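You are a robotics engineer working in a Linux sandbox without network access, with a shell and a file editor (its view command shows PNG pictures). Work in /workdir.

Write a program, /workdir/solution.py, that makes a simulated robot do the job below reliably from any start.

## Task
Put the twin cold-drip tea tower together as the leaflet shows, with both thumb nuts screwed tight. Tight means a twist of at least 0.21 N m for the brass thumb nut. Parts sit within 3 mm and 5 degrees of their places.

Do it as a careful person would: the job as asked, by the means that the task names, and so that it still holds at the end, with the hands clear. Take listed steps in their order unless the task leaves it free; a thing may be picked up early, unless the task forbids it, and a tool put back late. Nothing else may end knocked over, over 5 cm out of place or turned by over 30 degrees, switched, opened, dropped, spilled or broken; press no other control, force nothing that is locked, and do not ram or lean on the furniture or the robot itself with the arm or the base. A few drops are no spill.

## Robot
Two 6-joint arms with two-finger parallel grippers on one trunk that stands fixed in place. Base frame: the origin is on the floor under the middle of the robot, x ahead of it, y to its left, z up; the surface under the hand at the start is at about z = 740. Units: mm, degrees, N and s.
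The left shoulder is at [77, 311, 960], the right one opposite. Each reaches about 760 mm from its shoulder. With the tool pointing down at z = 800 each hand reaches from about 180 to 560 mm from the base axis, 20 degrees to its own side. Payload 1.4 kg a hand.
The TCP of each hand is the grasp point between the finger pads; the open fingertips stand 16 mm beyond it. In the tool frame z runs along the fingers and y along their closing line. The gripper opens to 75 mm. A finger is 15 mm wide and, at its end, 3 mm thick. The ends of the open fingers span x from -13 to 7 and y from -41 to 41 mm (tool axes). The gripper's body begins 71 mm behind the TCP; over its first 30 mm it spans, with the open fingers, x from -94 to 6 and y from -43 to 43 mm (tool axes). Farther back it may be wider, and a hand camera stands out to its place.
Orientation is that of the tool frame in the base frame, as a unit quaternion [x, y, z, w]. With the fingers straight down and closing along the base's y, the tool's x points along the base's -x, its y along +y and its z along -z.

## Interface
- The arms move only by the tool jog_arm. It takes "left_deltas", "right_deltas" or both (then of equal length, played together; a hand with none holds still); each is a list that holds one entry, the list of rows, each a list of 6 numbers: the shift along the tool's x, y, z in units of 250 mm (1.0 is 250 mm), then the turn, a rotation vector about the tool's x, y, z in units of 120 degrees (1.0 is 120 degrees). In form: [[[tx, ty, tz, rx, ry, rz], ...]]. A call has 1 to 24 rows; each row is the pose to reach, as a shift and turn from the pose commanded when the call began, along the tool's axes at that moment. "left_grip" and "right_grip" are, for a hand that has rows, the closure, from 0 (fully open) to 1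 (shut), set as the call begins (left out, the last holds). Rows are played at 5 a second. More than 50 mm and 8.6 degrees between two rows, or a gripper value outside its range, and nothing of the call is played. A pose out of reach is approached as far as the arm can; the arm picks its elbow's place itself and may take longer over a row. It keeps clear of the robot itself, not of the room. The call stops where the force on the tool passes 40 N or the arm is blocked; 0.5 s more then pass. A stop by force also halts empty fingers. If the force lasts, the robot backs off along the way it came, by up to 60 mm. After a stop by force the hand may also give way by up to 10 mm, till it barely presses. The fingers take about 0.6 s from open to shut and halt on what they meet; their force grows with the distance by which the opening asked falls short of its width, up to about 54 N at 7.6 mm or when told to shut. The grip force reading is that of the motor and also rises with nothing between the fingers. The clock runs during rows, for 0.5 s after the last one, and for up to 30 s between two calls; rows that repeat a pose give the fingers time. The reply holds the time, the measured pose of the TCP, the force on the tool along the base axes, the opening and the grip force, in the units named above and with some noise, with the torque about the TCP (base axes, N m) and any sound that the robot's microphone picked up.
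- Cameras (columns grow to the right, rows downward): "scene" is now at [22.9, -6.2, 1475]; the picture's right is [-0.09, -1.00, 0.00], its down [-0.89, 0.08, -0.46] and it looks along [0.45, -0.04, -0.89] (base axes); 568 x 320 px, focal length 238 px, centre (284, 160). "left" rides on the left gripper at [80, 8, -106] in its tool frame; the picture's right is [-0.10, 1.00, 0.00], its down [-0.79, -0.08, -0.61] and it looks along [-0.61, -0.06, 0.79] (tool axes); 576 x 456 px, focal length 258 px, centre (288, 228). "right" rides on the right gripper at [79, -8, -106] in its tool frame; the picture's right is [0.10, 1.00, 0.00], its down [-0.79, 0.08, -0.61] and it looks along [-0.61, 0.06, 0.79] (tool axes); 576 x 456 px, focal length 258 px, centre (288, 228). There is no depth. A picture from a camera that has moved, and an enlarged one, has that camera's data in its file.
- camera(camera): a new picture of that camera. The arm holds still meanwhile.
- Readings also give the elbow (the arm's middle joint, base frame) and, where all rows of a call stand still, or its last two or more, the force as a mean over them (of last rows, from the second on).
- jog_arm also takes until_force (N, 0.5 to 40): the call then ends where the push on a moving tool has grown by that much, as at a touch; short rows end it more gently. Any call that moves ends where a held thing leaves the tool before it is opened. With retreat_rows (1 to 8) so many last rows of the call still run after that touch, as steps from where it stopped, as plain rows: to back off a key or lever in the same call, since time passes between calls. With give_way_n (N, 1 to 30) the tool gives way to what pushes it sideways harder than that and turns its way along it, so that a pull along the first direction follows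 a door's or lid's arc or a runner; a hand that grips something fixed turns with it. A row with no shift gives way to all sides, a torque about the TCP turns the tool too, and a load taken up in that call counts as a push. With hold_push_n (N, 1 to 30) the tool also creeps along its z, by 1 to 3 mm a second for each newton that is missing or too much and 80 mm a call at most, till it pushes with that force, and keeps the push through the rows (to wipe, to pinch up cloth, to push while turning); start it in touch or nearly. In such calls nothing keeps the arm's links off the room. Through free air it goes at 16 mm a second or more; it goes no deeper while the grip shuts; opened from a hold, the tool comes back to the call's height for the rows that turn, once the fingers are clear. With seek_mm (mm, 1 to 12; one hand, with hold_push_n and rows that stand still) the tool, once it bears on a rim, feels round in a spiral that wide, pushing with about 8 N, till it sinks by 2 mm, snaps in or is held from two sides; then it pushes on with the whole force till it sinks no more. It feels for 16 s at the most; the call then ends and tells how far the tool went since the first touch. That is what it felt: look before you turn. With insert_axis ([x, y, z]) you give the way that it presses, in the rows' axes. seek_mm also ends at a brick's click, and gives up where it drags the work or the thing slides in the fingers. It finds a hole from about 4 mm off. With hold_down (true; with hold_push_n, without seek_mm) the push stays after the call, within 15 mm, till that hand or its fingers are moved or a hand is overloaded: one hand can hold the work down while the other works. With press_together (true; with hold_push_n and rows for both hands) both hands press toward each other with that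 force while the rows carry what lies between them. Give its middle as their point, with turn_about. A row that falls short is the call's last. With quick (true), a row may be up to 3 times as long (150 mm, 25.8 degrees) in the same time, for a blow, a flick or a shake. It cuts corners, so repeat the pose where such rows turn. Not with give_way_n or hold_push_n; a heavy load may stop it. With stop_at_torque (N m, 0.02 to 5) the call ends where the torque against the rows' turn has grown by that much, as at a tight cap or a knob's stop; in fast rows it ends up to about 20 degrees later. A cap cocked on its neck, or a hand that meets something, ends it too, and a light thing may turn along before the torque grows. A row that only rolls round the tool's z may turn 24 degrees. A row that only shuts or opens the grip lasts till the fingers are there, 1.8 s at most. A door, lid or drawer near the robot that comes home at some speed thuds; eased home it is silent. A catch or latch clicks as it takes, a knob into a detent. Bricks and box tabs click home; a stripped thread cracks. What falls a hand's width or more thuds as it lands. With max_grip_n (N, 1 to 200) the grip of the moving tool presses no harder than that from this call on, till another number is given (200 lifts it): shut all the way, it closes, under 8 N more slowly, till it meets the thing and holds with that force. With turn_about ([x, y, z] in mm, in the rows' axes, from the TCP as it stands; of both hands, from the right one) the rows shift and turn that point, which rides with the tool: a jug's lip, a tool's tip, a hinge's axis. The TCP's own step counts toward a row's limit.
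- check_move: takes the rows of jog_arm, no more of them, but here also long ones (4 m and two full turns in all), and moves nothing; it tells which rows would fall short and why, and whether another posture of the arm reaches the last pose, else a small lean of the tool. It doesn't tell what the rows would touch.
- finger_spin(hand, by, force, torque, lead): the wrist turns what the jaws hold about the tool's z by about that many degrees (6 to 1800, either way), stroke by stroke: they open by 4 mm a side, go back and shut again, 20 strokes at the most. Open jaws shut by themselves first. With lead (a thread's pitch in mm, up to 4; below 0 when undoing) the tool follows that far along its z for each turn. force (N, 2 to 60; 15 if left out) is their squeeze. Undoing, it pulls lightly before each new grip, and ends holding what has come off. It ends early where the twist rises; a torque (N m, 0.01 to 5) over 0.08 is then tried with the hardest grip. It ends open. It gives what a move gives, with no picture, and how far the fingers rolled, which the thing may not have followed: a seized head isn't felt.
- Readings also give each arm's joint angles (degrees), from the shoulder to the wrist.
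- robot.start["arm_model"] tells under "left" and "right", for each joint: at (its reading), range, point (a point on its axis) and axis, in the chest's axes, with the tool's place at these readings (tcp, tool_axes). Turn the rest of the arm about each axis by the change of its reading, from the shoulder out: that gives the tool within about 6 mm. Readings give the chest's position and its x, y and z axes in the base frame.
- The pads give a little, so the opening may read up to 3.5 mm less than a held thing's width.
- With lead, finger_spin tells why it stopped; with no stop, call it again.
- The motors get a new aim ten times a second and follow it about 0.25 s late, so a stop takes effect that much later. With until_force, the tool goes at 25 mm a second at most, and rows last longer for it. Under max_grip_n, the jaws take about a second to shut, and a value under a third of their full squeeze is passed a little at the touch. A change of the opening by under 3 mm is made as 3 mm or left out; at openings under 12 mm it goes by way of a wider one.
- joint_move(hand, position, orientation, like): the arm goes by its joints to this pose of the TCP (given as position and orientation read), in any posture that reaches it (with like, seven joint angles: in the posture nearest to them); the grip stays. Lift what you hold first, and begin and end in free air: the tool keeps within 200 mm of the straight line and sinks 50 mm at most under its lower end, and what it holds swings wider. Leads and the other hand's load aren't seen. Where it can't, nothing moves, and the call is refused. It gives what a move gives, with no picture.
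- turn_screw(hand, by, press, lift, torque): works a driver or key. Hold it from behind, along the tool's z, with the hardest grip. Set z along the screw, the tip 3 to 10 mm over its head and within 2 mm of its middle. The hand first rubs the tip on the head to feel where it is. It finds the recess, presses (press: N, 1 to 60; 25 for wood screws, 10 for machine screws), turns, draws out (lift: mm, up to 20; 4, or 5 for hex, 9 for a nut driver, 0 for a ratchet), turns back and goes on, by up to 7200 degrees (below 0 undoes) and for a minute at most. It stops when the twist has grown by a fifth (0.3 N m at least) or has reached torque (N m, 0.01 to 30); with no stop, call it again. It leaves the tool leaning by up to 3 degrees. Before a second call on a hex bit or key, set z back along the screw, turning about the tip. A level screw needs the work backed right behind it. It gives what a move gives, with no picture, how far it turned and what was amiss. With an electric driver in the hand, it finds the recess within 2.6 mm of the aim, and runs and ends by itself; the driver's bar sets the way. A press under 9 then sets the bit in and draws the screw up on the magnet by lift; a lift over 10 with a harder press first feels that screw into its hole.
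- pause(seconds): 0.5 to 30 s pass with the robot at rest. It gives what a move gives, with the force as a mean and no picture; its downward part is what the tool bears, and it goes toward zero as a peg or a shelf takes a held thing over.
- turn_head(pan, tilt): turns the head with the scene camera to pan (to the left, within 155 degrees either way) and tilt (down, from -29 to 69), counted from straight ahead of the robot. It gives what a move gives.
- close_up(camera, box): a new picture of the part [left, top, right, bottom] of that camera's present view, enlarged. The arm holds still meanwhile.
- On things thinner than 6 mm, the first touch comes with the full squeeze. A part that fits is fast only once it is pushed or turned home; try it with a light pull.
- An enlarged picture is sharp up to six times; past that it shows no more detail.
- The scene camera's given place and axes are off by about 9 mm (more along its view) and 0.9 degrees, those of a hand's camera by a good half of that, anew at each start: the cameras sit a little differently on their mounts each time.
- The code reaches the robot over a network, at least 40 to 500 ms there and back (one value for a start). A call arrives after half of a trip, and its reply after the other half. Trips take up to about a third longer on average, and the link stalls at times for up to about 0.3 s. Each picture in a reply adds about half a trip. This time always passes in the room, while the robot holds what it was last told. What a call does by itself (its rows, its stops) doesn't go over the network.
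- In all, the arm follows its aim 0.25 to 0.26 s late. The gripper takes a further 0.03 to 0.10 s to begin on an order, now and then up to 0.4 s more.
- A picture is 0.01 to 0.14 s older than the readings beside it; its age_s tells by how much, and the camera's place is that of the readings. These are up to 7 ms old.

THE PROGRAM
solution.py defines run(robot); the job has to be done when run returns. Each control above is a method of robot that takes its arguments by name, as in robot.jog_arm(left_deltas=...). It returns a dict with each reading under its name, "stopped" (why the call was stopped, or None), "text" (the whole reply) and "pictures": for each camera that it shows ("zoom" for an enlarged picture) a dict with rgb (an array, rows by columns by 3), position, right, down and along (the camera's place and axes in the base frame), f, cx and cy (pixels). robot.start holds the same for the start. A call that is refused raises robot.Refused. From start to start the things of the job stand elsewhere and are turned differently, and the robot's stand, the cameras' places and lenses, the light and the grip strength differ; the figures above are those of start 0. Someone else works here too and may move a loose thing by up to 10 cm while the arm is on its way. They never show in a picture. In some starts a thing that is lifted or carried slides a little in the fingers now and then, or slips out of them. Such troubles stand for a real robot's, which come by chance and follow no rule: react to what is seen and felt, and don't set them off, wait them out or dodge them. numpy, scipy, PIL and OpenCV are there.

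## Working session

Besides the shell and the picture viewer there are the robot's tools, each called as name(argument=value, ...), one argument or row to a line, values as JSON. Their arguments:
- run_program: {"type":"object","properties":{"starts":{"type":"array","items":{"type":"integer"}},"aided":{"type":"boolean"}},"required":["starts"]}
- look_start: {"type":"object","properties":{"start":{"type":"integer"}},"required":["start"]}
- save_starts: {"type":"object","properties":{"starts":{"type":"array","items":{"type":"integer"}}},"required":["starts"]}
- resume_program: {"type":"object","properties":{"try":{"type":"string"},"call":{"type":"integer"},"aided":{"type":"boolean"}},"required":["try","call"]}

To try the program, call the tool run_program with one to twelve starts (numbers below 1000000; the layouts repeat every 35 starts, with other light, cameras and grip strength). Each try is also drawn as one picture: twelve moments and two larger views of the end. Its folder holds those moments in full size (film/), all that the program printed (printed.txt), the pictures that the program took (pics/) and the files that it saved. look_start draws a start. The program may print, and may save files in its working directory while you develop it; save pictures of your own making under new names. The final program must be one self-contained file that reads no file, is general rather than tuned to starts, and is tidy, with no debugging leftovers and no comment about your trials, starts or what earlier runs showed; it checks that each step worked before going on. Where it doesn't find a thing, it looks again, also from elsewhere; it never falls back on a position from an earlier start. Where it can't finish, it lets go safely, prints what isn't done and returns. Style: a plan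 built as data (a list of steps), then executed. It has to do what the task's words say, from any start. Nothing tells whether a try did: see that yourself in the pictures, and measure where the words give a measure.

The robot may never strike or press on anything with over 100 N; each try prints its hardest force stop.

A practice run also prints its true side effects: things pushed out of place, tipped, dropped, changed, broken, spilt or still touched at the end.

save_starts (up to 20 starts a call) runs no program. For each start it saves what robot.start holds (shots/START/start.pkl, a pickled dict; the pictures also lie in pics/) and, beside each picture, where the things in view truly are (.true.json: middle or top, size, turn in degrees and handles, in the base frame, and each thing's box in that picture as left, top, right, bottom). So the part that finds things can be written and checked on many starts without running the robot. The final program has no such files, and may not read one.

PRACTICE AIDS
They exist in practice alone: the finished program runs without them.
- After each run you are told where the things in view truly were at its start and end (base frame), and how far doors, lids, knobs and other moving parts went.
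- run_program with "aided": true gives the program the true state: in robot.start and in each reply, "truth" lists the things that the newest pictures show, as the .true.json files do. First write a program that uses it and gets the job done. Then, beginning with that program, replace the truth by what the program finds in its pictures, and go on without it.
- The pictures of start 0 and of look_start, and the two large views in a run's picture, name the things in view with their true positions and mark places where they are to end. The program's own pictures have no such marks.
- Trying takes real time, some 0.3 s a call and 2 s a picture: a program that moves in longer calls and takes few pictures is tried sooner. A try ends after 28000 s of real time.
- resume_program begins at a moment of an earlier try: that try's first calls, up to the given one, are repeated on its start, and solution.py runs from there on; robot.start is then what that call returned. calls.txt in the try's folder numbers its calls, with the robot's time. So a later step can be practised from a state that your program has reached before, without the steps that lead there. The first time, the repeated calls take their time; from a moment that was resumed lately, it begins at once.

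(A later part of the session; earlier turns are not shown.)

```bash
cd /workdir; cat src/80_skills.py
```

```text
# ---------------------------------------------------------------------------- taking and leaving parts

LIGHT_GRIP, FULL_GRIP = 12, 200


def confirm(rig, hand, part):
    """Measures a resting part from close by, and forgets it if it is not there."""
    points = part.centre() + 1.25 * (part.corners() - part.centre())
    fit, sightings = locate(rig, [rig.look(eye, points, 20 if eye else 8) for eye in (hand, None)], part, (3, 12),
                            either_way=not standing(part.T) and part.kind not in REVERSIBLE)
    TRACE(fit, "confirm")
    if not fit or not sightings[0].used:
        forget(rig, part)
        rig.refuted.append((part.kind, part.centre()))
        raise Trouble(f"the {part.kind} is not where it was")
    fit.polish()
    NOTE("confirmed", twist_of(inverse(part.T) @ fit.pose(fit.anchor(part))))
    fit.commit()


def squared(grip, kind):
    """A grip as the flat fingers leave it: the part's axis lies midway between them."""
    axis = grip[:3, 2] * (1, 0, 1)
    turn = turn_onto(grip[:3, 1], np.array([0, np.sign(grip[1, 1]), 0])) if kind == "shelf" else turn_onto(grip[:3, 2], axis)
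    grip = pose(turn) @ grip
    return moved(grip, (0, -grip[1, 3], 0))


def approach(rig, hand, part, T, back, opening):
    """Goes near a resting part, measures it, and comes from behind to a tool pose that is given in the part's frame."""
    believed = part.T
    rig.travel(rig.other(hand), PARKED)
    rig.travel(hand, hand.angles_for(moved(believed @ T, STANDOFF * back + 4 * UP)), opening)
    confirm(rig, hand, part)
    if np.linalg.norm(part.T[:3, 3] - believed[:3, 3]) > 10 or angle_between(part.T[:3, 2], believed[:3, 2]) > 15 * DEG:
        raise Trouble(f"the {part.kind} has moved")
    rig.glide(hand, moved(part.T @ T, 35 * back + 3 * UP), 15)
    rig.settle(hand, moved(part.T @ T, 22 * back + 2 * UP), back, 1.3)
    rig.glide(hand, part.T @ T, 5)
    NOTE("at grasp", twist_of(inverse(part.T @ T) @ hand.tool()))


def draw_out(rig, part):
    """Draws a shelf that lies too close to the robot's deck out into the open."""
    if part.kind != "shelf" or part.centre()[0] > 270:
        raise Trouble(f"no hand can take the {part.kind} to its place")
    hand, T, back, pull = plan_drag(rig, part)
    approach(rig, hand, part, inverse(part.T) @ T, back, 0)
    hand.bias = np.zeros(6)
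    rig.glide(hand, moved(hand.wanted(), pull), 4)
    part.T = moved(part.T, pull - 11 * unit(pull))
    rig.glide(hand, moved(hand.wanted(), 25 * UP - 4 * unit(pull)), 6)
    back_off(rig, hand)
    confirm(rig, hand, part)


def take(rig, part, grasp):
    """Goes to a part, measures it, and shuts the fingers on it."""
    hand, opening, part.T = grasp.hand, opening_for(grasp.hold), grasp.source
    NOTE("grasp", hand.name, grasp.merit, grasp.ease, part.T[:3, 3], grasp.hold, float(np.degrees(np.arctan2(np.hypot(*grasp.pick[:2, 2]), -grasp.pick[2, 2]))), grasp.pick[:3, 3], grasp.target[:3, 3])
    approach(rig, hand, part, grasp.pick, grasp.back, opening)
    rig.set_opening(hand, 0, max_grip_n=FULL_GRIP)
    NOTE("shut", twist_of(inverse(part.T @ grasp.pick) @ hand.tool()), hand.width)
    width = hand.width
    if abs(width - grasp.hold.width) > 5:
        rig.set_opening(hand, opening)
        rig.glide(hand, moved(part.T @ grasp.pick, STANDOFF * grasp.back + 4 * UP))
        forget(rig, part)
        rig.refuted += [(part.kind, part.centre())] * int(width < EMPTY)
        raise Trouble(f"the fingers missed the {part.kind}")
    part.T = part.T @ grasp.pick @ inverse(grasp.place)
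    hand.held, hand.grip, hand.bias = part, squared(inverse(hand.tool()) @ part.T, part.kind), hand.aim - hand.q
    hand.origin = None if in_caddy(caddy_of(rig), part) else part.T


def raise_hand(rig, hand, height):
    rig.glide(hand, moved(hand.wanted(), height * UP), 8)


def check_grip(rig, hand, nearby=np.zeros((0, 3))):
    """Looks at the held part and at points around it. Gives the fit that tells how it lies in the fingers, and the views.

    A part that is all but hidden is taken to lie as it did."""
    views = [rig.look(eye, np.vstack([hand.held.corners(), nearby]), 14 if eye else 8) for eye in (hand, None)]
    fit, sightings = locate(rig, views, hand.held, (2, 7, 16))
    if not fit and max(s.count for s in sightings) > 20:
        KEEP_VIEW(rig, views[0], "lost")
        raise Trouble(f"the {hand.held.kind} cannot be made out between the fingers")
    return fit or Fit(rig), views


def back_off(rig, hand, without=None):
    """Draws the free hand back the way that has most room."""
    obstacles = [thing for thing in rig.things if thing is not without]
    eases, ways = ease_of_leaving(rig, hand, hand.tool()[None], hand.width, obstacles)
    hand.bias = np.zeros(6)
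    rig.glide(hand, moved(hand.tool(), (STANDOFF if eases[0] > -3 else 30) * ways[0] + 4 * UP), 9)


def let_go(rig, hand):
    """Takes the strain off a part that rests, opens the fingers and draws the hand back."""
    part, hand.held = hand.held, None
    rig.play(hand, np.array([hand.q, hand.q]))
    rig.set_opening(hand, min(FULL_WIDTH, hand.width + 14))
    back_off(rig, hand, part)


def put_down(rig, hand, T):
    """Carries the held part to a pose on the table and leaves it there."""
    part = hand.held
    rig.travel(hand, hand.angles_for(moved(T, 35 * UP) @ inverse(hand.grip)))
    check_grip(rig, hand)[0].commit()
    rig.settle(hand, moved(T, 9 * UP) @ inverse(hand.grip), UP, 1.5, apply(hand.grip, key_points(part.kind)))
    rig.glide(hand, moved(T, -4 * UP) @ inverse(hand.grip), 2)
    part.T = pose(T[:3, :3], (*part.T[:2, 3], T[2, 3]))
    NOTE("put down", twist_of(inverse(T) @ hand.tool() @ hand.grip))
    let_go(rig, hand)


def set_aside(rig, hand):
    """Puts the held part down wherever its grip allows, upright if it can be, or else back where it was."""
    part = hand.held
    rig.lost.add(part.kind)
    obstacles, sides = [thing for thing in rig.things if thing is not part], spin(2, np.arange(0, 360, 15) * DEG)
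    for lying in [False] * (part.kind != "needle") + [True] * (part.kind != "shelf"):
        places = (free_places(rig, part, lying)[:600:3, None] @ (sides[::12] if part.kind == "shelf" else sides)).reshape(-1, 4, 4)
        places = places[np.abs((places @ inverse(hand.grip))[:, 2, 1]) < 0.15]
        places = places[np.sort(rig.random.permutation(len(places))[:1200])]
        eases = ease_of_visit(rig, hand, places @ inverse(hand.grip), 40, hand.width, hand.width + 14, obstacles)[0]
        if len(places) and eases.max() > 0:
            return put_down(rig, hand, places[np.minimum(eases, 8).argmax()])
    if hand.origin is None:
        raise Trouble(f"there is no place to put the {part.kind} down")
    put_down(rig, hand, hand.origin)


# ---------------------------------------------------------------------------- seating parts

class Rubbing(NamedTuple):
    radii: tuple      # at which the spiral begins and ends
    force: float
    depth: float      # how far below where the part hangs the spiral is aimed


SEEKING = Rubbing((1.5, 4.5), 1.5, 1), Rubbing((4.5, 8), 1.5, 1)
EASING = Rubbing((1.5, 2.5), 2.5, 6), Rubbing((3, 4.5), 2.5, 6)
# Where a part is tried, in mm from its seat toward the hand and across; the soft arm lets it slide away from the hand as it bears.
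AIMS = (0.6, 0), (0.6, 1.5), (0.6, -1.5), (2.2, 0), (-1, 0), (0.6, 0)


def place_of(rig, step):
    return rig.base.T @ shift(step.x, 0, step.z)


def built(rig, kind, step):
    """The part of a kind on the tower that is nearest to a step's place."""
    return min((t for t in rig.tower() if t.kind == kind), key=lambda t: np.linalg.norm(t.seat[:3, 3] - (step.x, 0, step.z)))


def seat_of(rig, step):
    """Where the step's part has to enter, given where the part that takes it has come to be."""
    host, mouth = built(rig, step.host, step), np.array([step.x, 0, step.entry])
    off = apply(host.T @ inverse(host.seat), mouth) - apply(rig.base.T, mouth)
    return moved(place_of(rig, step), off * (1, 1, 0))


def rise_of(step):
    """How far over its seat a part is brought."""
    return step.entry - step.z + 17


def key_points(kind):
    """The points of a part that have to be in line as it enters."""
    if kind == "shelf":
        return np.array([(-ROD_X, 0, 0), (ROD_X, 0, 0), (0, 60, 0)])
    return np.array([(0, 0, 0), (0, 0, 50)])


def offsets(part, seat):
    """How far to the side of a seat a part is, and how far above it its highest entering point."""
    points = apply(inverse(seat) @ part.T, key_points(part.kind)[:2 if part.kind == "shelf" else 1])
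    return np.hypot(np.abs(points[:, 0]) - ROD_X * (part.kind == "shelf"), points[:, 1]).max(), points[:, 2].max()


def entered(part, seat, step):
    aside, height = offsets(part, seat)
    return aside < 7 and height < step.entry - step.z - 2.5


def sight(rig, hand, step):
    """Measures the held part against the tower. Gives the step from true poses to the arm's own reckoning."""
    part, host = hand.held, built(rig, step.host, step)
    mouth = np.array([step.x, 0, min(step.entry - 20, part.T[2, 3] - TABLE)])
    fit, views = check_grip(rig, hand, apply(rig.base.T, around(mouth, 45)))
    tower = [fit.spot_tower(view, {host} - {rig.base}, least=0.4) for view in views]
    for view in views * (host is not rig.base):
        fit.spot(view, host, least=0.4)
    fit.polish()
    TRACE(fit, "sight")
    if not any(s.used for s in tower) and max(s.count for s in tower) > 150:
        raise Trouble("the tower is not where it was")
    NOTE("doubt", [fit.doubt(fit.place(part, views[0]), p, fit.anchor(host)) for p in key_points(part.kind)], "grip change", twist_of(fit.pose(fit.anchor(part)) @ inverse(hand.grip)))
    fit.commit()
    return hand.tool() @ inverse(fit.pose(fit.tool(hand, views[0])))


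def line_up(rig, hand, step, aim):
    """Brings the held part to hover over its seat, shifted by the aim, and gives that pose of the seat in the arm's own reckoning."""
    points, manner = key_points(step.kind), MANNERS[step.kind]
    seat = moved(sight(rig, hand, step) @ seat_of(rig, step), aim)
    for _ in range(3):
        hover = moved(seat, (step.entry - step.z + manner.hover) * UP)
        rig.settle(hand, hover @ inverse(hand.grip), UP, 0.8 * manner.play, apply(hand.grip, points))
        seat = moved(sight(rig, hand, step) @ seat_of(rig, step), aim)
        NOTE("hover", *(offsets(hand.held, seat) - np.array([0, step.entry - step.z])), twist_of(inverse(seat) @ hand.held.T))
        if offsets(hand.held, seat)[0] < 1.3 * manner.play and angle_between(hand.held.T[:3, 2], UP) < 2.5 * DEG:
            break
    return seat


def rub(rig, hand, T, rubbing):
    """Presses down at a pose and circles about it in a widening spiral."""
    rows = np.arange(20)
    reach, turn = np.interp(rows, (1, 4, 15, 18), (0, *rubbing.radii, 0)), rows + rig.random.uniform(0, 2 * np.pi)
    q = hand.angles_for(moved(T, np.c_[reach * np.cos(turn), reach * np.sin(turn), 0 * rows]))
    rig.play(hand, q + hand.bias + hand.strain(q, -rubbing.force * UP) * np.interp(rows, (-1, 2, 16, 19), (0, 1, 1, 0))[:, None])


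def lower(rig, hand, seat, goal, enough, pace, rubbings):
    """Lowers the held part toward a height over its seat, rubbing it about where it hangs. True once it is low enough."""
    for rubbing in (*rubbings, None):
        rig.glide(hand, moved(seat, goal * UP) @ inverse(hand.grip), pace)
        aside, height = offsets(hand.held, seat)
        NOTE("lower", goal, enough, "height", height, twist_of(inverse(seat) @ hand.held.T), FORCE(hand))
        if height < enough or not rubbing:
            return height < enough and aside < 9
        rub(rig, hand, moved(seat, max(goal, height - rubbing.depth) * UP) @ inverse(hand.grip), rubbing)


def withdraw(rig, hand, seat, step):
    """Lifts the held part off its seat, level and in short stages. False if it hangs fast there."""
    aside, height = offsets(hand.held, seat)
    for goal in np.arange(height + 6, rise_of(step), 7) if aside < 15 else []:
        rig.glide(hand, moved(seat, goal * UP) @ inverse(hand.grip), 4)
        if offsets(hand.held, seat)[1] < goal - 11:
            return False
    return True


def enter(rig, hand, step):
    """Lines the held part up and gets its lower end into or onto what takes it. Gives the arm's reckoning there."""
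    depth, back = step.entry - step.z, unit(-hand.tool()[:3, 2] * (1, 1, 0))
    for aim in np.array(AIMS) @ [back, np.cross(UP, back)]:
        lower(rig, hand, line_up(rig, hand, step, aim), max(depth - 7, 0), depth - 2.5, 2, SEEKING)
        reckoning = sight(rig, hand, step)
        seat = reckoning @ seat_of(rig, step)
        NOTE("entered?", offsets(hand.held, seat), depth)
        if entered(hand.held, seat, step):
            return reckoning
        if not withdraw(rig, hand, seat, step):
            break
    raise Trouble(f"the {step.kind} does not enter")


def bring_home(rig, hand, step, reckoning):
    """Carries the entered part down to its seat, and pushes it toward the middle of its place."""
    for _ in range(4):
        place = reckoning @ place_of(rig, step)
        aside, height = offsets(hand.held, place)
        NOTE("home?", aside, height)
        if height > 2.5:
            for goal in [*np.arange(height - 15, 8, -50), 0]:
                if not lower(rig, hand, place, goal, goal + 9 if goal else 3.5, 6 if goal else 4, EASING):
                    break
        elif aside > 1.4 and step.kind != "nut":
            goal = hand.angles_for(moved(hand.tool(), (place[:3, 3] - hand.held.T[:3, 3]) * (1, 1, 0)))
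            rig.play(hand, np.array([goal + share * LAG * np.tanh((goal - hand.q) / (0.1 * DEG)) for share in (0, 0.4, 0.7, 0.7)]))
        else:
            return
        reckoning = sight(rig, hand, step)
        if not entered(hand.held, reckoning @ seat_of(rig, step), step) and step.entry - step.z > 8:
            raise Trouble(f"the {step.kind} has come out again")


def check_seat(rig, views, part, step):
    """Whether a part sits in its place, by the views and if need be by another look. If so, it now belongs to the tower."""
    for look in range(3):
        if look or len(views) < 2:
            views = views + look_closely(rig, part.corners()[::5], 60 + np.ptp(part.corners()[:, :2], axis=0).max() / 4, 0)
        part.seat = shift(step.x, 0, step.z)
        fit, _ = locate(rig, views, part, (3, 10), True)
        TRACE(fit, "seated")
        if fit:
            fit.polish()
            fit.commit()
            aside, height = offsets(part, place_of(rig, step))
            if part.kind != "shelf":
                aside = np.hypot(*apply(inverse(place_of(rig, step)), part.centre())[:2])
            NOTE("seated", aside, height, twist_of(inverse(place_of(rig, step)) @ part.T))
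            if (aside < (2.4 if rig.variety < 3 else 3.3) and height < (5 if part.kind == "nut" else 2.5)
                    and angle_between(part.T[:3, 2], UP) < 3.5 * DEG):
                part.seat = part.seat @ spin(2, heading(part.T) - heading(rig.base.T))
                return True
        part.seat = None
    if not fit:
        forget(rig, part)
    return False


def surroundings(part):
    return np.vstack([part.corners(), around(part.T[:3, 3], 45)])


def fit_part(rig, step):
    """Fetches a part of the step's kind and seats it. One that is already at the seat comes first."""
    parts = [thing for thing in rig.loose() if thing.kind == step.kind]
    for part in parts:
        off = apply(inverse(place_of(rig, step)), part.centre())
        if np.hypot(*off[:2]) < 30 and off[2] > 0:
            if check_seat(rig, [rig.look(None, surroundings(part))], part, step):
                return
            parts = [part] * (part in rig.things)
    if not parts:
        raise Trouble(f"no {step.kind} is to be found")
    for _ in range(6):
        seat = seat_of(rig, step)
        option = plan_transfer(rig, parts, seat, rise_of(step))
        if not (option and option.ease > 0) and make_room(rig, parts, step):
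            continue
        if not option:
            draw_out(rig, max(parts, key=lambda thing: thing.centre()[0]))
            continue
        part, grasp, hand, parts = option.part, option.grasp, option.grasp.hand, [option.part]
        take(rig, part, grasp)
        if entered(part, seat, step):
            reckoning = sight(rig, hand, step)
            break
        raise_hand(rig, hand, MANNERS[step.kind].lift)
        if grasp.target is seat:
            if not follow_tower(rig, rig.look(None, tower_corners(rig), 30)):
                raise Trouble("the tower is not where it was")
            rig.travel(hand, hand.angles_for(moved(seat_of(rig, step), rise_of(step) * UP) @ inverse(hand.grip)))
            reckoning = enter(rig, hand, step)
            break
        put_down(rig, hand, grasp.target)
    else:
        raise Trouble(f"the {step.kind} cannot be held so that it goes into place")
    bring_home(rig, hand, step, reckoning)
    let_go(rig, hand)
    part.T = seat_of(rig, step)
    if not check_seat(rig, [rig.look(eye, surroundings(part)) for eye in (hand, None)], part, step):
        raise Trouble(f"the {step.kind} is not seated")


# ---------------------------------------------------------------------------- screwing the nuts

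THREAD, NUT_OPENING = 1.25, 48.0
TIGHT = 0.3           # N m; the 0.21 that is asked for, and a margin for the arm's reckoning


def gauge(rig, hand, nut):
    """The nut's height over its seat, and the step from true poses to the arm's own reckoning."""
    view = rig.look(hand, surroundings(nut))
    fit, _ = locate(rig, [view], nut, (3, 12), True)
    TRACE(fit, "gauge")
    if not fit:
        raise Trouble("the nut is not to be seen on its rod")
    fit.polish()
    fit.commit()
    return offsets(nut, rig.base.T @ nut.seat)[1], hand.tool() @ inverse(fit.pose(fit.tool(hand, view)))


def stroke(rig, hand, tools, height, press=0.0, **options):
    """Grips the nut, turns it through the tool poses, lets go and comes back. True if the twist stopped the turn."""
    turned, rows = np.array([twist_of(T @ inverse(tools[0]))[5] for T in tools]), np.arange(len(tools))
    q = hand.angles_for(moved(tools, np.outer(np.maximum(height + THREAD * turned / (2 * np.pi), 0), UP)))
    pressing, stop = hand.strain(q, -press * UP) * np.clip(np.minimum(rows, rows[::-1]) / 2, 0, 1)[:, None], None
    try:
        rig.play(hand, np.vstack([q[[0] * 4], q + pressing]), 0, **options)
    except Blocked as blocked:
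        stop = blocked
    NOTE("stroke", str(stop), MOMENT(hand), FORCE(hand), hand.width, float(np.degrees(twist_of(hand.tool() @ inverse(tools[0]))[5])))
    gripped, back = 25 < hand.width < 33, q[np.abs(q - hand.q).max(1).argmin()::-max(1, int(ROW_TURN / abs(turned[1])))]
    if stop:
        rig.set_opening(hand, NUT_OPENING)
    rig.play(hand, np.vstack([[hand.aim] * 3, back, q[:1]]), NUT_OPENING)
    if not gripped:
        raise Trouble("the fingers missed the nut")
    if stop and "stop_at_torque" not in options:
        raise stop
    return "torque" in str(stop)


def screw_tight(rig, step):
    """Runs a nut down its rod with a light grip, then twists it with the full grip till it resists twice in a row."""
    nut = built(rig, "nut", step)
    nut.seat = shift(step.x, 0, step.z)
    hand, tools, way = plan_stroke(rig, nut, NUT_OPENING)
    NOTE("stroke plan", hand.name, STROKE_STEP * (len(tools) - 1), float(np.degrees(np.arccos(-tools[0][2, 2]))))
    rig.travel(rig.other(hand), PARKED)
    rig.travel(hand, hand.angles_for(moved(tools[0], STANDOFF * way + 10 * UP)), NUT_OPENING)
    height, reckoning = gauge(rig, hand, nut)
    rig.glide(hand, reckoning @ moved(tools[0], height * UP), 6)
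    fall, idle = THREAD * STROKE_STEP * (len(tools) - 1) / 360, 0
    for _ in range(40):
        before, (height, reckoning) = height, gauge(rig, hand, nut)
        idle = idle + 1 if before - height < 0.5 * fall else 0
        NOTE("nut height", height, idle)
        if idle > 5:
            raise Trouble("the nut does not go down its thread")
        last = height < 1 or height < 2 and idle > 1
        for count in range(int((max(height, 0) + 0.3) / fall) + 1 if last else int(np.clip((height - 0.6) / fall, 1, 3))):
            stroke(rig, hand, reckoning @ tools, height - count * fall, min(idle, 3.0) + 0.5 * bool(idle), max_grip_n=LIGHT_GRIP)
        if last:
            break
    stops = []
    slow = rig.base.T @ nut.seat @ spin(2, -np.arange(20) * 1.25 * DEG) @ inverse(rig.base.T @ nut.seat) @ tools[0]
    while stops[-2:] != [True, True] and len(stops) < 14:
        rig.set_opening(hand, 0, max_grip_n=FULL_GRIP)
        stops.append(stroke(rig, hand, reckoning @ slow, 0, stop_at_torque=TIGHT))
    height, _ = gauge(rig, hand, nut)
    NOTE("nut end", height, str(stops))
    back_off(rig, hand, nut)
    if stops[-2:] != [True, True] or height > 1.5:
        raise Trouble("the nut is not tight")
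```

```bash
cd /workdir; cat src/90_plan.py; cat dev/harness.py; cat src/20_shapes.py | sed -n 95,217p
```

```text
# ---------------------------------------------------------------------------- the plan

class Step(NamedTuple):
    action: Callable
    kind: str = "table"
    x: float = 0.0        # where the part sits along the base
    z: float = 0.0        # the height of its lower end over the table when the step is done
    entry: float = 0.0    # the height at which its lower end first meets the tower
    host: str = "base"    # the kind of part that takes it

    def __str__(self):
        return f"{self.action.__name__.replace('_', ' ')}: {self.kind}" + f" at {self.x:.0f} mm along, {self.z:.0f} mm up" * bool(self.z)


def foreseen(rig, step, emptied):
    """A copy of the rig with the tower as it will be at a step. If emptied, the kinds of parts used up by then are gone."""
    earlier, future = [s for s in PLAN[:PLAN.index(step)] if s.action is fit_part], copy.copy(rig)
    gone = {s.kind for s in earlier if emptied} - {step.kind}
    future.things = [t for t in rig.things if t.kind not in gone] + [Thing(SHAPES[s.kind], place_of(rig, s)) for s in earlier]
    return future


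def last_step(kind):
    return next(step for step in PLAN[::-1] if step.action is fit_part and step.kind == kind)


def movable(rig):
    return [thing for thing in rig.loose() if thing.kind in MANNERS and not in_caddy(caddy_of(rig), thing)]


def move_aside(rig, part, keep_clear=()):
    """Moves a part to a place from which it can go to its seat when its turn comes. False if there is none."""
    step, lift = last_step(part.kind), MANNERS[part.kind].lift
    goal, crowded = Site(foreseen(rig, step, True), part, place_of(rig, step), rise_of(step), False), foreseen(rig, step, False)
    crowded.things += keep_clear
    options = [option for option in halts(crowded, part, Site(rig, part, frames_of(part)[0], lift), goal) if option.ease > 0]
    if options:
        grasp = max(options, key=lambda option: option.merit).grasp
        take(rig, part, grasp)
        raise_hand(rig, grasp.hand, lift)
        put_down(rig, grasp.hand, grasp.target)
    return bool(options)


def bring_forward(rig, _):
    """Moves those parts to handier places that the tower would shut off as it grows."""
    for part in [thing for thing in movable(rig) if np.linalg.norm(thing.centre() - rig.base.centre()) < 320]:
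        if Site(foreseen(rig, last_step(part.kind), True), part, frames_of(part)[0], MANNERS[part.kind].lift).scope() < 40:
            move_aside(rig, part)


def make_room(rig, parts, step):
    """Moves a loose part away that keeps the hands from bringing one of the parts to the step's seat. False if none does."""
    ends = np.array([thing.centre() for thing in parts] + [place_of(rig, step)[:3, 3]])
    for blocker in sorted(set(movable(rig)) - set(parts), key=lambda thing: np.linalg.norm(ends - thing.centre(), axis=1).min()):
        cleared = copy.copy(rig)
        cleared.things = [thing for thing in rig.things if thing is not blocker]
        option = plan_transfer(cleared, parts, seat_of(rig, step), rise_of(step))
        if option and option.ease > 0:
            grasp = option.grasp
            NOTE("blocker", blocker.kind, blocker.centre(), option.ease)
            needed = [Thing(SWEEP, T) for T in (grasp.source @ grasp.pick, grasp.target @ grasp.place)]
            if move_aside(rig, blocker, needed + [Thing(option.part.shape, grasp.target), Thing(blocker.shape, blocker.T)]):
                return True
    return False


def pair(action, kind, x, *rest):
    return [Step(action, kind, side * x, *rest) for side in SIDES]


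PLAN = [
    Step(survey),
    Step(bring_forward),
    *pair(fit_part, "spacer", ROD_X, SLAB, ROD_TOP),
    *pair(fit_part, "flask", SEAT_X, 17, SLAB),
    Step(fit_part, "shelf", 0, 122, ROD_TOP),
    *pair(fit_part, "chamber", SEAT_X, 114, 134, "shelf"),
    *pair(fit_part, "filter", SEAT_X, 139, 186, "chamber"),
    *pair(fit_part, "spacer", ROD_X, 134, ROD_TOP),
    Step(fit_part, "shelf", 0, 234, ROD_TOP),
    *pair(fit_part, "nut", ROD_X, 253.5, ROD_TOP),
    *pair(screw_tight, "nut", ROD_X, 246),
    *pair(fit_part, "tank", SEAT_X, 226, 246, "shelf"),
    *pair(fit_part, "lid", SEAT_X, 311, 318, "tank"),
    *pair(fit_part, "needle", SEAT_X, 253, 330, "lid"),
]
ATTEMPTS = 12


def free_hands(rig, step):
    """Leaves what a hand still holds in a safe place."""
    for hand in rig.hands:
        part = hand.held
        if part:
            hand.held = None
            rig.set_opening(hand, 0)
            if hand.width < EMPTY:
                part.T = moved(part.T, (TABLE + 20 - part.centre()[2]) * UP)
                forget(rig, part)
                continue
            hand.held, hand.bias = part, np.zeros(6)
            if entered(part, seat_of(rig, step), step) or not withdraw(rig, hand, seat_of(rig, step), step):
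                let_go(rig, hand)
            else:
                set_aside(rig, hand)


def carry_out(rig, step):
    """Does a step. After a mishap it frees the hands, takes stock and tries again in a somewhat different way."""
    for attempt in range(ATTEMPTS):
        rig.variety = min(1.5 * attempt, 5)
        try:
            if attempt and step.action is not survey:
                free_hands(rig, step)
                take_stock(rig, [(step.kind, place_of(rig, step))] * (step.action is fit_part))
            step.action(rig, step)
            return True
        except Trouble as trouble:
            print(f"{step}: {trouble}")
    return False


def run(robot):
    rig = Rig(robot)
    undone = list(itertools.dropwhile(functools.partial(carry_out, rig), PLAN))
    try:
        if undone:
            free_hands(rig, undone[0])
        for hand in rig.hands:
            rig.travel(hand, PARKED)
    except Trouble as trouble:
        print(f"The hands could not be cleared: {trouble}")
    print("Not done: " + "; ".join(map(str, undone)) if undone else "The tower is built and both nuts are tight.")
import pickle,time,os,builtins,sys,traceback,glob,resource
sys.path[:0]=['/workdir/dev','/workdir']
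import viz
np.set_printoptions(precision=2,suppress=True,linewidth=200)
_f=open('out.txt','w');T0=time.time();cv2.setNumThreads(1)
def print(*a): builtins.print(*a,file=_f,flush=True)
class Spy:
    def __init__(s,robot): s.r=robot;s.start=robot.start;s.Refused=robot.Refused;s.log=[('start',{},s.strip(robot.start))];s.n=0;s.t=robot.start.get('t',0);s.seen=[];s.tf=open('truth.txt','w');s.truths(robot.start);s.last=robot.start
    def strip(s,r):
        d=dict(r); d['pictures']={k:{a:b for a,b in v.items() if a!='rgb'} for k,v in r.get('pictures',{}).items()}; return d
    def truths(s,r):
        for t in r.get('truth') or []:
            if not any(o['name']==t['name'] and o['centre']==t['centre'] for o in s.seen[-60:]):
                s.seen.append(t);builtins.print('#%d'%s.n,t['name'],t['centre'],t.get('yaw'),t.get('tilt'),file=s.tf,flush=True)
    def __getattr__(s,name):
        def f(**kw):
            if time.time()-T0>BUDGET: raise RuntimeError('dev budget over')
            s.n+=1;r=getattr(s.r,name)(**kw);s.log.append((name,{k:np.float32(v) if k.endswith('deltas') else v for k,v in kw.items()},s.strip(r)));s.t=r.get('t',s.t);s.truths(r)
            if 'left_moment' in r: s.last=r
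            if r.get('stopped'): print('   STOP',s.n,name,r['stopped'])
            extra=r.get('text','');extra=extra[extra.find('head pan'):].split('\n')[1:] if name=='jog_arm' else []
            if extra: print('   TEXT',s.n,extra)
            return r
        return f
    def save(s): pickle.dump(s.log,open('log.pkl','wb'))
    def stamp(s): return '[#%d t%.0f real%.0f cpu%.0f %dMB]'%(s.n,s.t,time.time()-T0,time.process_time(),resource.getrusage(resource.RUSAGE_SELF).ru_maxrss/1024)
HAND_STATE='q bias aim drift width in_step trunk offsets flex eye_error grip origin'.split()
RIG_STATE='head_lens head_error lost refuted leads caddy_load'.split()
def checkpoint(rig,tag,**extra):
    spy=rig.robot;idx=lambda t:rig.things.index(t) if t in rig.things else None
    st=dict(start=spy.start,t=spy.t,n=spy.n,base=idx(rig.base),extra=extra,**{k:getattr(rig,k) for k in RIG_STATE},
        things=[{k:v for k,v in t.__dict__.items() if k!='shape'} for t in rig.things],hands=[dict({k:getattr(h,k) for k in HAND_STATE},held=idx(h.held)) for h in rig.hands])
    pickle.dump(st,open('ck_%04d.pkl'%spy.n,'wb'));print('CK',tag,spy.stamp())
def restore(spy,path):
    st=pickle.load(open(path,'rb'));spy.start=st['start'];spy.n=st['n'];rig=Rig(spy)
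    for k in RIG_STATE:
        if k in st: setattr(rig,k,st[k])
    maps=sorted(glob.glob(os.path.dirname(path)+'/v/*_map.pkl'));maps=[m for m in maps if int(os.path.basename(m)[:4])<=st['n']]
    for m in maps[:1]+maps[-1:]:
        d=pickle.load(open(m,'rb'))[0];v=View(np.ascontiguousarray(cv2.imdecode(d['jpg'],1)[:,:,::-1]),d['f'],d['centre']+.5,d['blockers']);v.turn=d['turn'];rig.map=TableMap(rig,v)
        os.makedirs('v',exist_ok=True);open('v/'+os.path.basename(m),'wb').write(open(m,'rb').read())
    for d in st['things']:
        t=Thing(SHAPES[d['kind']],d['T'],d['kind']);t.__dict__.update(d);rig.things.append(t)
    rig.base=rig.things[st['base']];rig.map.look_past(t for t in movable(rig) if t.kind!='shelf')
    for h,d in zip(rig.hands,st['hands']): h.__dict__.update(d);h.held=None if d['held'] is None else rig.things[d['held']]
    return rig,st['extra']
SPY=[None]
def begin(robot):
    spy=SPY[0]=Spy(robot)
    if robot.start.get('t',0.5)==0 and robot.start.get('pictures'): return Rig(spy),{}
    return restore(spy,open('/workdir/dev/resume.txt').read().strip())
def fmt(a):
    if isinstance(a,np.ndarray) and a.shape==(6,): a=a/[1,1,1,DEG,DEG,DEG]
    if isinstance(a,(list,tuple,np.ndarray)) and len(a) and not isinstance(a[0],str): return str(np.round(np.array(a,float),2).tolist()).replace(', ',' ').replace('.0 ',' ').replace('.0]',']')
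    return '%.2f'%a if isinstance(a,float) else str(a)
def NOTE(*a): print('  #%d'%SPY[0].n,*map(fmt,a))
def FORCE(h): return SPY[0].last[h.name+'_contact_force']
def MOMENT(h): return SPY[0].last[h.name+'_moment']
def packed(rig,v,eye,things): return dict(jpg=cv2.imencode('.jpg',v.rgb[:,:,::-1],[1,97,cv2.IMWRITE_JPEG_SAMPLING_FACTOR,cv2.IMWRITE_JPEG_SAMPLING_FACTOR_444])[1],f=v.f,centre=v.centre,blockers=v.blockers,hand=v.hand and v.hand.name,eye=eye,things=things,given=v.given,turn=v.turn,stances=[v.stances[h] for h in rig.hands])
def KEEP_VIEW(rig,v,name):
    os.makedirs('v',exist_ok=True);n='v/%04d_%s'%(SPY[0].n,name)
    pickle.dump([packed(rig,v,rig.eye(v.hand)@v.turn,[(t.kind,t.T,False) for t in rig.things])],open(n+'.pkl','wb'))
    I=np.ascontiguousarray((255*(v.rgb/255.)**.8).astype(np.uint8));cam=rig.eye(v.hand)@v.turn
    for t in rig.things:
        P=v.outline(cam,t.shape,t.T,np.zeros((0,FACES,4)),7)[0]
        for p in v.project(apply(inverse(cam)@t.T,P)): cv2.circle(I,(int(p[0]*16),int(p[1]*16)),12,(255,0,255),-1,cv2.LINE_AA,4)
    cv2.imwrite(n+'.jpg',I[:,:,::-1])
def TRACE(fit,name):
    if fit is None: return
    if isinstance(fit,Thing): fit.note=name;return
    views=list(dict.fromkeys(s.view for s in fit.tried))
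    NOTE(name,' | '.join(' '.join('%s:%.2f/%d'%(s.kind[:2],s.quality,s.count) for s in fit.tried if s.view is v) for v in views))
    os.makedirs('v',exist_ok=True)
    pickle.dump([packed(fit.rig,v,fit.pose(fit.camera(v)),[(t.kind,fit.pose(fit.place(t,v)) if t in fit.anchors else t.T,t in fit.anchors) for t in fit.rig.things]) for v in views],open('v/%04d_%s.pkl'%(SPY[0].n,name),'wb'))
    viz.sheet([viz.overlay(fit,[s for s in fit.tried if s.view is v],1) for v in views[(name=='calibration'):]],'v/%04d_%s.jpg'%(SPY[0].n,name),1800)
_spot=Fit.spot
def spot(self,view,thing,**k):
    s=_spot(self,view,thing,**k);s.kind=thing.kind;self.__dict__.setdefault('tried',[]).append(s);return s
Fit.spot=spot
_st=Fit.spot_tower
def spot_tower(self,view,*a,**k):
    s=_st(self,view,*a,**k);s.kind='TW';self.__dict__.setdefault('tried',[]).append(s);return s
Fit.spot_tower=spot_tower
_gather=gather
def gather(rig,view,*a,**k):
    _gather(rig,view,*a,**k);KEEP_VIEW(rig,view,'search' if view.hand else 'map')
def run(robot):
    rig,extra=begin(robot);spy=rig.robot
    try:
        for k in range(extra.get('step',0),LAST):
            print('STEP',k,PLAN[k])
            if not carry_out(rig,PLAN[k]):
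                print('GAVE UP');free_hands(rig,PLAN[k]);break
            checkpoint(rig,'done %d'%k,step=k+1)
        else: print('FINISHED')
        for h in rig.hands: rig.travel(h,PARKED)
        KEEP_VIEW(rig,rig.look(None,tower_corners(rig),10),'end')
    except Exception: print(traceback.format_exc())
    finally: spy.save();print('END',spy.stamp())
LAST=len(PLAN);BUDGET=7000
        points = np.vstack(points)
        return points[distinct(points, 0.8 * step, len(points))]

    def planes_at(self, T):
        return self.planes @ inverse(T)

    def contour(self, eye, step):
        """Points about a step apart on the edges as seen from eye, their tangents and edge numbers."""
        points, tangents = [], []
        segments = list(self.lines)
        for x, y, z0, r0, z1, r1 in self.walls:
            radius_at_eye = r0 + (r1 - r0) * (eye[2] - z0) / (z1 - z0)
            cosine = radius_at_eye / max(np.hypot(eye[0] - x, eye[1] - y), 1e-6)
            if abs(cosine) < 0.97:
                for a in np.arctan2(eye[1] - y, eye[0] - x) + np.arccos(cosine) * np.array([-1, 1]):
                    segments.append(np.array([[x + r * np.cos(a), y + r * np.sin(a), z] for r, z in ((r0, z0), (r1, z1))]))
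        for a, b in segments:
            count = int(min(np.linalg.norm(b - a) / step, 40))
            points.append(a + (b - a) * ((np.arange(count) + 1) / (count + 1))[:, None])
            tangents.append(np.tile(unit(b - a), (count, 1)))
        for x, y, z, radius in self.rings:
            a = np.linspace(0, 2 * np.pi, int(np.clip(2 * np.pi * radius / step, 8, 48)), endpoint=False)
            points.append(np.c_[x + radius * np.cos(a), y + radius * np.sin(a), z + 0 * a])
            tangents.append(np.c_[-np.sin(a), np.cos(a), 0 * a])
        edges = np.repeat(np.arange(len(points)), [len(p) for p in points])
        return np.vstack(points), np.vstack(tangents), edges


def hidden(points, eye, planes):
    """Which points lie behind one of the convex solids, seen from eye."""
    if not len(planes) or not len(points):
        return np.zeros(len(points), bool)
    if len(points) > 2000:
        return np.concatenate([hidden(chunk, eye, planes) for chunk in np.array_split(points, len(points) // 1000)])
    at_eye = (planes[..., :3] @ eye + planes[..., 3]).astype(np.float32)
    at_point = (planes[..., :3] @ points.T + planes[..., 3:]).astype(np.float32)
    near = ~((at_eye > 0) & (at_point.min(2) > 0)).any(1)
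    at_eye, at_point = at_eye[near][..., None], at_point[near]
    rise = at_eye - at_point
    crossing = -at_point / np.where(np.abs(rise) < 1e-6, 1e-6, rise)
    enters = np.where(rise <= -1e-6, crossing, 0).max(1)
    leaves = np.where(rise > -1e-6, crossing, 1).min(1)
    return (np.maximum(enters, 0) < np.minimum(leaves, 1)).any(0)


def grown(planes, margin):
    return planes - np.array([0, 0, 0, margin])


ROD_X, SEAT_X, SLAB, ROD_TOP = 112.0, 45.0, 22.0, 264.0
SIDES = (-1, 1)


def base_shape():
    shape = Shape().box((-135, 135), (-55, 55), (0, SLAB))
    for side in SIDES:
        shape.lathe([(3.95, SLAB), (3.95, 160), (3.95, 240), (3.7, 262), (3.1, ROD_TOP)], [(3.0, ROD_TOP)], (side * ROD_X, 0))
        shape.ring(26.7, SLAB, (side * SEAT_X, 0))
    return shape


def shelf_shape():
    shape = Shape().box((-130, 130), (-28, 28), (0, 12))
    for side, z in itertools.product(SIDES, (0, 12)):
        shape.ring(4.8, z, (side * ROD_X, 0)).ring(12, z, (side * SEAT_X, 0))
    return shape


def vessel_shape(radius, height, wall):
    outline = [(7.8, 0), (10.9, 5), (10.9, 20), (radius - 1.8, 20), (radius, 22), (radius, height)]
    return Shape().lathe(outline, [(7.8, 0), (radius - 1.8, 20), (radius, height)]).lined(radius, 26, height, wall)


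def leaflet_shape():
    corners = [(-212, 2, 3), (212, 2, 3), (212, 155, 265), (-212, 155, 265)]
    shape = Shape().hull(np.array(corners + [(-212, 175, 0), (212, 175, 0)], float))
    for k in range(4):
        shape.line(corners[k - 1], corners[k])
    return shape


SHAPES = {
    "base": base_shape(),
    "shelf": shelf_shape(),
    "spacer": Shape().lathe([(11.92, 0), (11.92, 100)], [(11.92, 0), (11.92, 100), (5.9, 0), (5.9, 100)]),
    "flask": Shape().lathe([(25.2, 0), (29, 9), (29, 50), (20, 70), (21, 79)], [(25.2, 0), (21, 79), (17.9, 79)]),
    "chamber": vessel_shape(23, 72, 3),
    "tank": vessel_shape(28, 92, 2),
    "filter": Shape().lathe([(18.5, 1.4), (18.5, 5), (2, 5), (2, 52), (6.45, 52), (6.45, 66.5), (5, 68)],
                            [(18.5, 1.4), (18.5, 5), (6.45, 52), (5, 68)]),
    "lid": Shape().lathe([(24.5, 0), (24.5, 6.5), (28.5, 6.5), (28.5, 19)], [(28.5, 6.5), (28.5, 19), (5.4, 19)]),
    "nut": Shape().lathe([(14.7, 0), (14.7, 16)], [(14.7, 0), (14.7, 16), (4.1, 0), (4.1, 16)]),
    "needle": Shape().lathe([(2, 0), (2, 77), (8.8, 77), (8.8, 93), (7.3, 95)], [(8.8, 77), (7.3, 95)]),
    "caddy": Shape().box((-125, 125), (-25, 85), (0, 8)).box((-125, 125), (35, 85), (8, 80)),
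    "rack": Shape().box((-148, 148), (-35, 35), (0, 28)),
    "leaflet": leaflet_shape(),
}
# The things that are not round, and the headings in degrees at which they are looked for.
BULKY = {"base": (0, 180), "shelf": (0, 180), "rack": (0, 180), "caddy": (-180, 0), "leaflet": (-130, -50)}


class Thing:
    """Something at a pose. Once it belongs to the tower, its seat is its proper pose on the base."""

    def __init__(self, shape, T, kind=None):
        self.shape, self.T, self.kind, self.seat = shape, T, kind, None

    def planes(self):
        return self.shape.planes_at(self.T)

    def corners(self):
        return apply(self.T, np.vstack(self.shape.corners))

    def centre(self):
        return apply(self.T, self.shape.centre())


def standing(T):
    return T[2, 2] > np.cos(12 * DEG)


def planes_of(things):
    return np.vstack([np.zeros((0, FACES, 4))] + [thing.planes() for thing in things])
```

```bash
cd /workdir; cat dev/brief.sh; ls runs/033_start190 | head -50; grep -n "" runs/033_start190/out.txt | tail -60 | cut -c1-220
```

```text
for d in "$@"; do echo "== $d $(tail -1 $d/out.txt)"; awk '/^  #[0-9]+/{n=$1} /^STEP/{s=$2} !/^  |^CK|^STEP|^END/{l=$0; sub(/^[^:]*: /,"",l); sub(/^[^:]* mm up: /,"",l); if(l==p){c++}else{if(c)printf " (x%d)",c+1; c=0; printf "\n  s%s %s %s",s,n,substr(l,1,130)}; p=l} END{if(c)printf " (x%d)",c+1; print ""}' $d/out.txt | sed '/^$/d'; done
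calls.txt
ck_0063.pkl
ck_0083.pkl
ck_0125.pkl
ck_0161.pkl
ck_0198.pkl
ck_0227.pkl
ck_0272.pkl
ck_0309.pkl
ck_0339.pkl
ck_0374.pkl
ck_0413.pkl
ck_0447.pkl
ck_0490.pkl
ck_0537.pkl
ck_0578.pkl
ck_0618.pkl
ck_0675.pkl
ck_0734.pkl
ck_0766.pkl
ck_0804.pkl
ck_0853.pkl
ck_0894.pkl
ck_0936.pkl
film
film.png
log.pkl
out.txt
pics
printed.txt
solution.py
truth.txt
v
1001:  #999 searching {'caddy': 1} [471.5 -221.42 755]
1002:  #1002 searching {'caddy': 1} [207.11 0 755]
1003:  #1005 found caddy [152.93 -85.4 780] 0.00 [0.53 1.23 162] 1.23
1004:fit part: needle at 45 mm along, 253 mm up: no hand can take the needle to its place
1005:  #1012 tower 2 0.70 1081 [0.48 0.3 0 0 0 0.21]
1006:  #1012 gone caddy [152.93 -85.4 780] 0.20 48
1007:  #1012 searching {'caddy': 1} [207.11 -240 755]
1008:  #1015 searching {'caddy': 1} [207.38 -482.14 755]
1009:  #1018 searching {'caddy': 1} [471.5 -221.42 755]
1010:  #1021 searching {'caddy': 1} [462.41 -24.83 755]
1011:  #1025 searching {'caddy': 1} [207.11 0 755]
1012:  #1027 found caddy [155.69 26.19 780] 0.00 [0.6 0.96 218] 1.43
1013:fit part: needle at 45 mm along, 253 mm up: no hand can take the needle to its place
1014:  #1034 tower 2 0.70 1081 [0.34 0.14 0 0 0 0.24]
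1015:  #1034 gone caddy [155.69 26.19 780] 0.20 48
1016:  #1034 searching {'caddy': 1} [207.11 -240 755]
1017:  #1037 found caddy [154.07 -225.49 780] 0.00 [0.63 1.18 171] 1.53
1018:fit part: needle at 45 mm along, 253 mm up: no hand can take the needle to its place
1019:  #1045 tower 2 0.70 1080 [0.57 0.1 0 0 0 0.3]
1020:  #1045 gone caddy [154.07 -225.49 780] 0.20 62
1021:  #1045 searching {'caddy': 1} [207.38 -482.14 755]
1022:  #1048 found caddy [287.48 -448.49 780] 0.00 [0.58 0.96 247] 1.38
1023:fit part: needle at 45 mm along, 253 mm up: no hand can take the needle to its place
1024:  #1056 tower 2 0.69 1081 [0.29 0.16 0 0 0 0.2]
1025:  #1056 gone caddy [287.48 -448.49 780] 0.41 262
1026:  #1056 searching {'caddy': 1} [207.38 -482.14 755]
1027:  #1058 searching {'caddy': 1} [207.11 -240 755]
1028:  #1061 searching {'caddy': 1} [471.5 -221.42 755]
1029:  #1063 searching {'caddy': 1} [207.11 0 755]
1030:  #1068 searching {'caddy': 1} [462.41 -24.83 755]
1031:  #1071 searching {'caddy': 1} [665.51 -16.96 755]
1032:  #1073 lead caddy [446.29 7.18 780] 0.00 [0.56 1.27 19] 0.59
1033:  #1073 searching {'caddy': 1} [665.07 -223.94 755]
1034:  #1076 searching {'caddy': 1} [207.11 240 755]
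1035:  #1080 searching {'caddy': 1} [478.38 -467.84 755]
1036:  #1084 found caddy [286.05 -451.06 780] 0.00 [0.54 1.42 140] 1.24
1037:fit part: needle at 45 mm along, 253 mm up: no hand can take the needle to its place
1038:  #1091 tower 2 0.69 1081 [0.35 0.29 0 0 0 0.17]
1039:  #1091 gone caddy [286.05 -451.06 780] 0.39 264
1040:  #1091 searching {'caddy': 1} [207.11 -240 755]
1041:  #1094 found caddy [151.57 -122.63 780] 0.00 [0.63 1.01 194] 1.53
1042:fit part: needle at 45 mm along, 253 mm up: no hand can take the needle to its place
1043:  #1102 tower 2 0.70 1081 [0.34 0.21 0 0 0 0.2]
1044:  #1102 gone caddy [151.57 -122.63 780] 0.15 52
1045:  #1102 searching {'caddy': 1} [207.18 -482.59 755]
1046:  #1104 searching {'caddy': 1} [207.11 -240 755]
1047:  #1107 lead caddy [154.1 -148.43 780] 0.00 [0.52 0.69 230] 0.92
1048:  #1107 searching {'caddy': 1} [471.5 -221.42 755]
1049:  #1110 searching {'caddy': 1} [462.41 -24.83 755]
1050:  #1113 searching {'caddy': 1} [207.11 0 755]
1051:  #1116 lead caddy [286.5 196.35 780] 0.00 [0.52 0.89 101] 1.11
1052:  #1116 searching {'caddy': 1} [665.07 -223.94 755]
1053:  #1120 searching {'caddy': 1} [665.51 -16.96 755]
1054:  #1123 lead caddy [451.61 -4.65 780] 0.00 [0.51 1.36 140] 1.16
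1055:  #1123 searching {'caddy': 1} [207.11 240 755]
1056:  #1126 searching {'caddy': 1} [478.38 -467.84 755]
1057:  #1130 found caddy [295.19 -458.15 780] 0.00 [0.65 1.4 188] 1.58
1058:fit part: needle at 45 mm along, 253 mm up: no hand can take the needle to its place
1059:GAVE UP
1060:END [#1132 t2577 real3900 cpu432 295MB]
```

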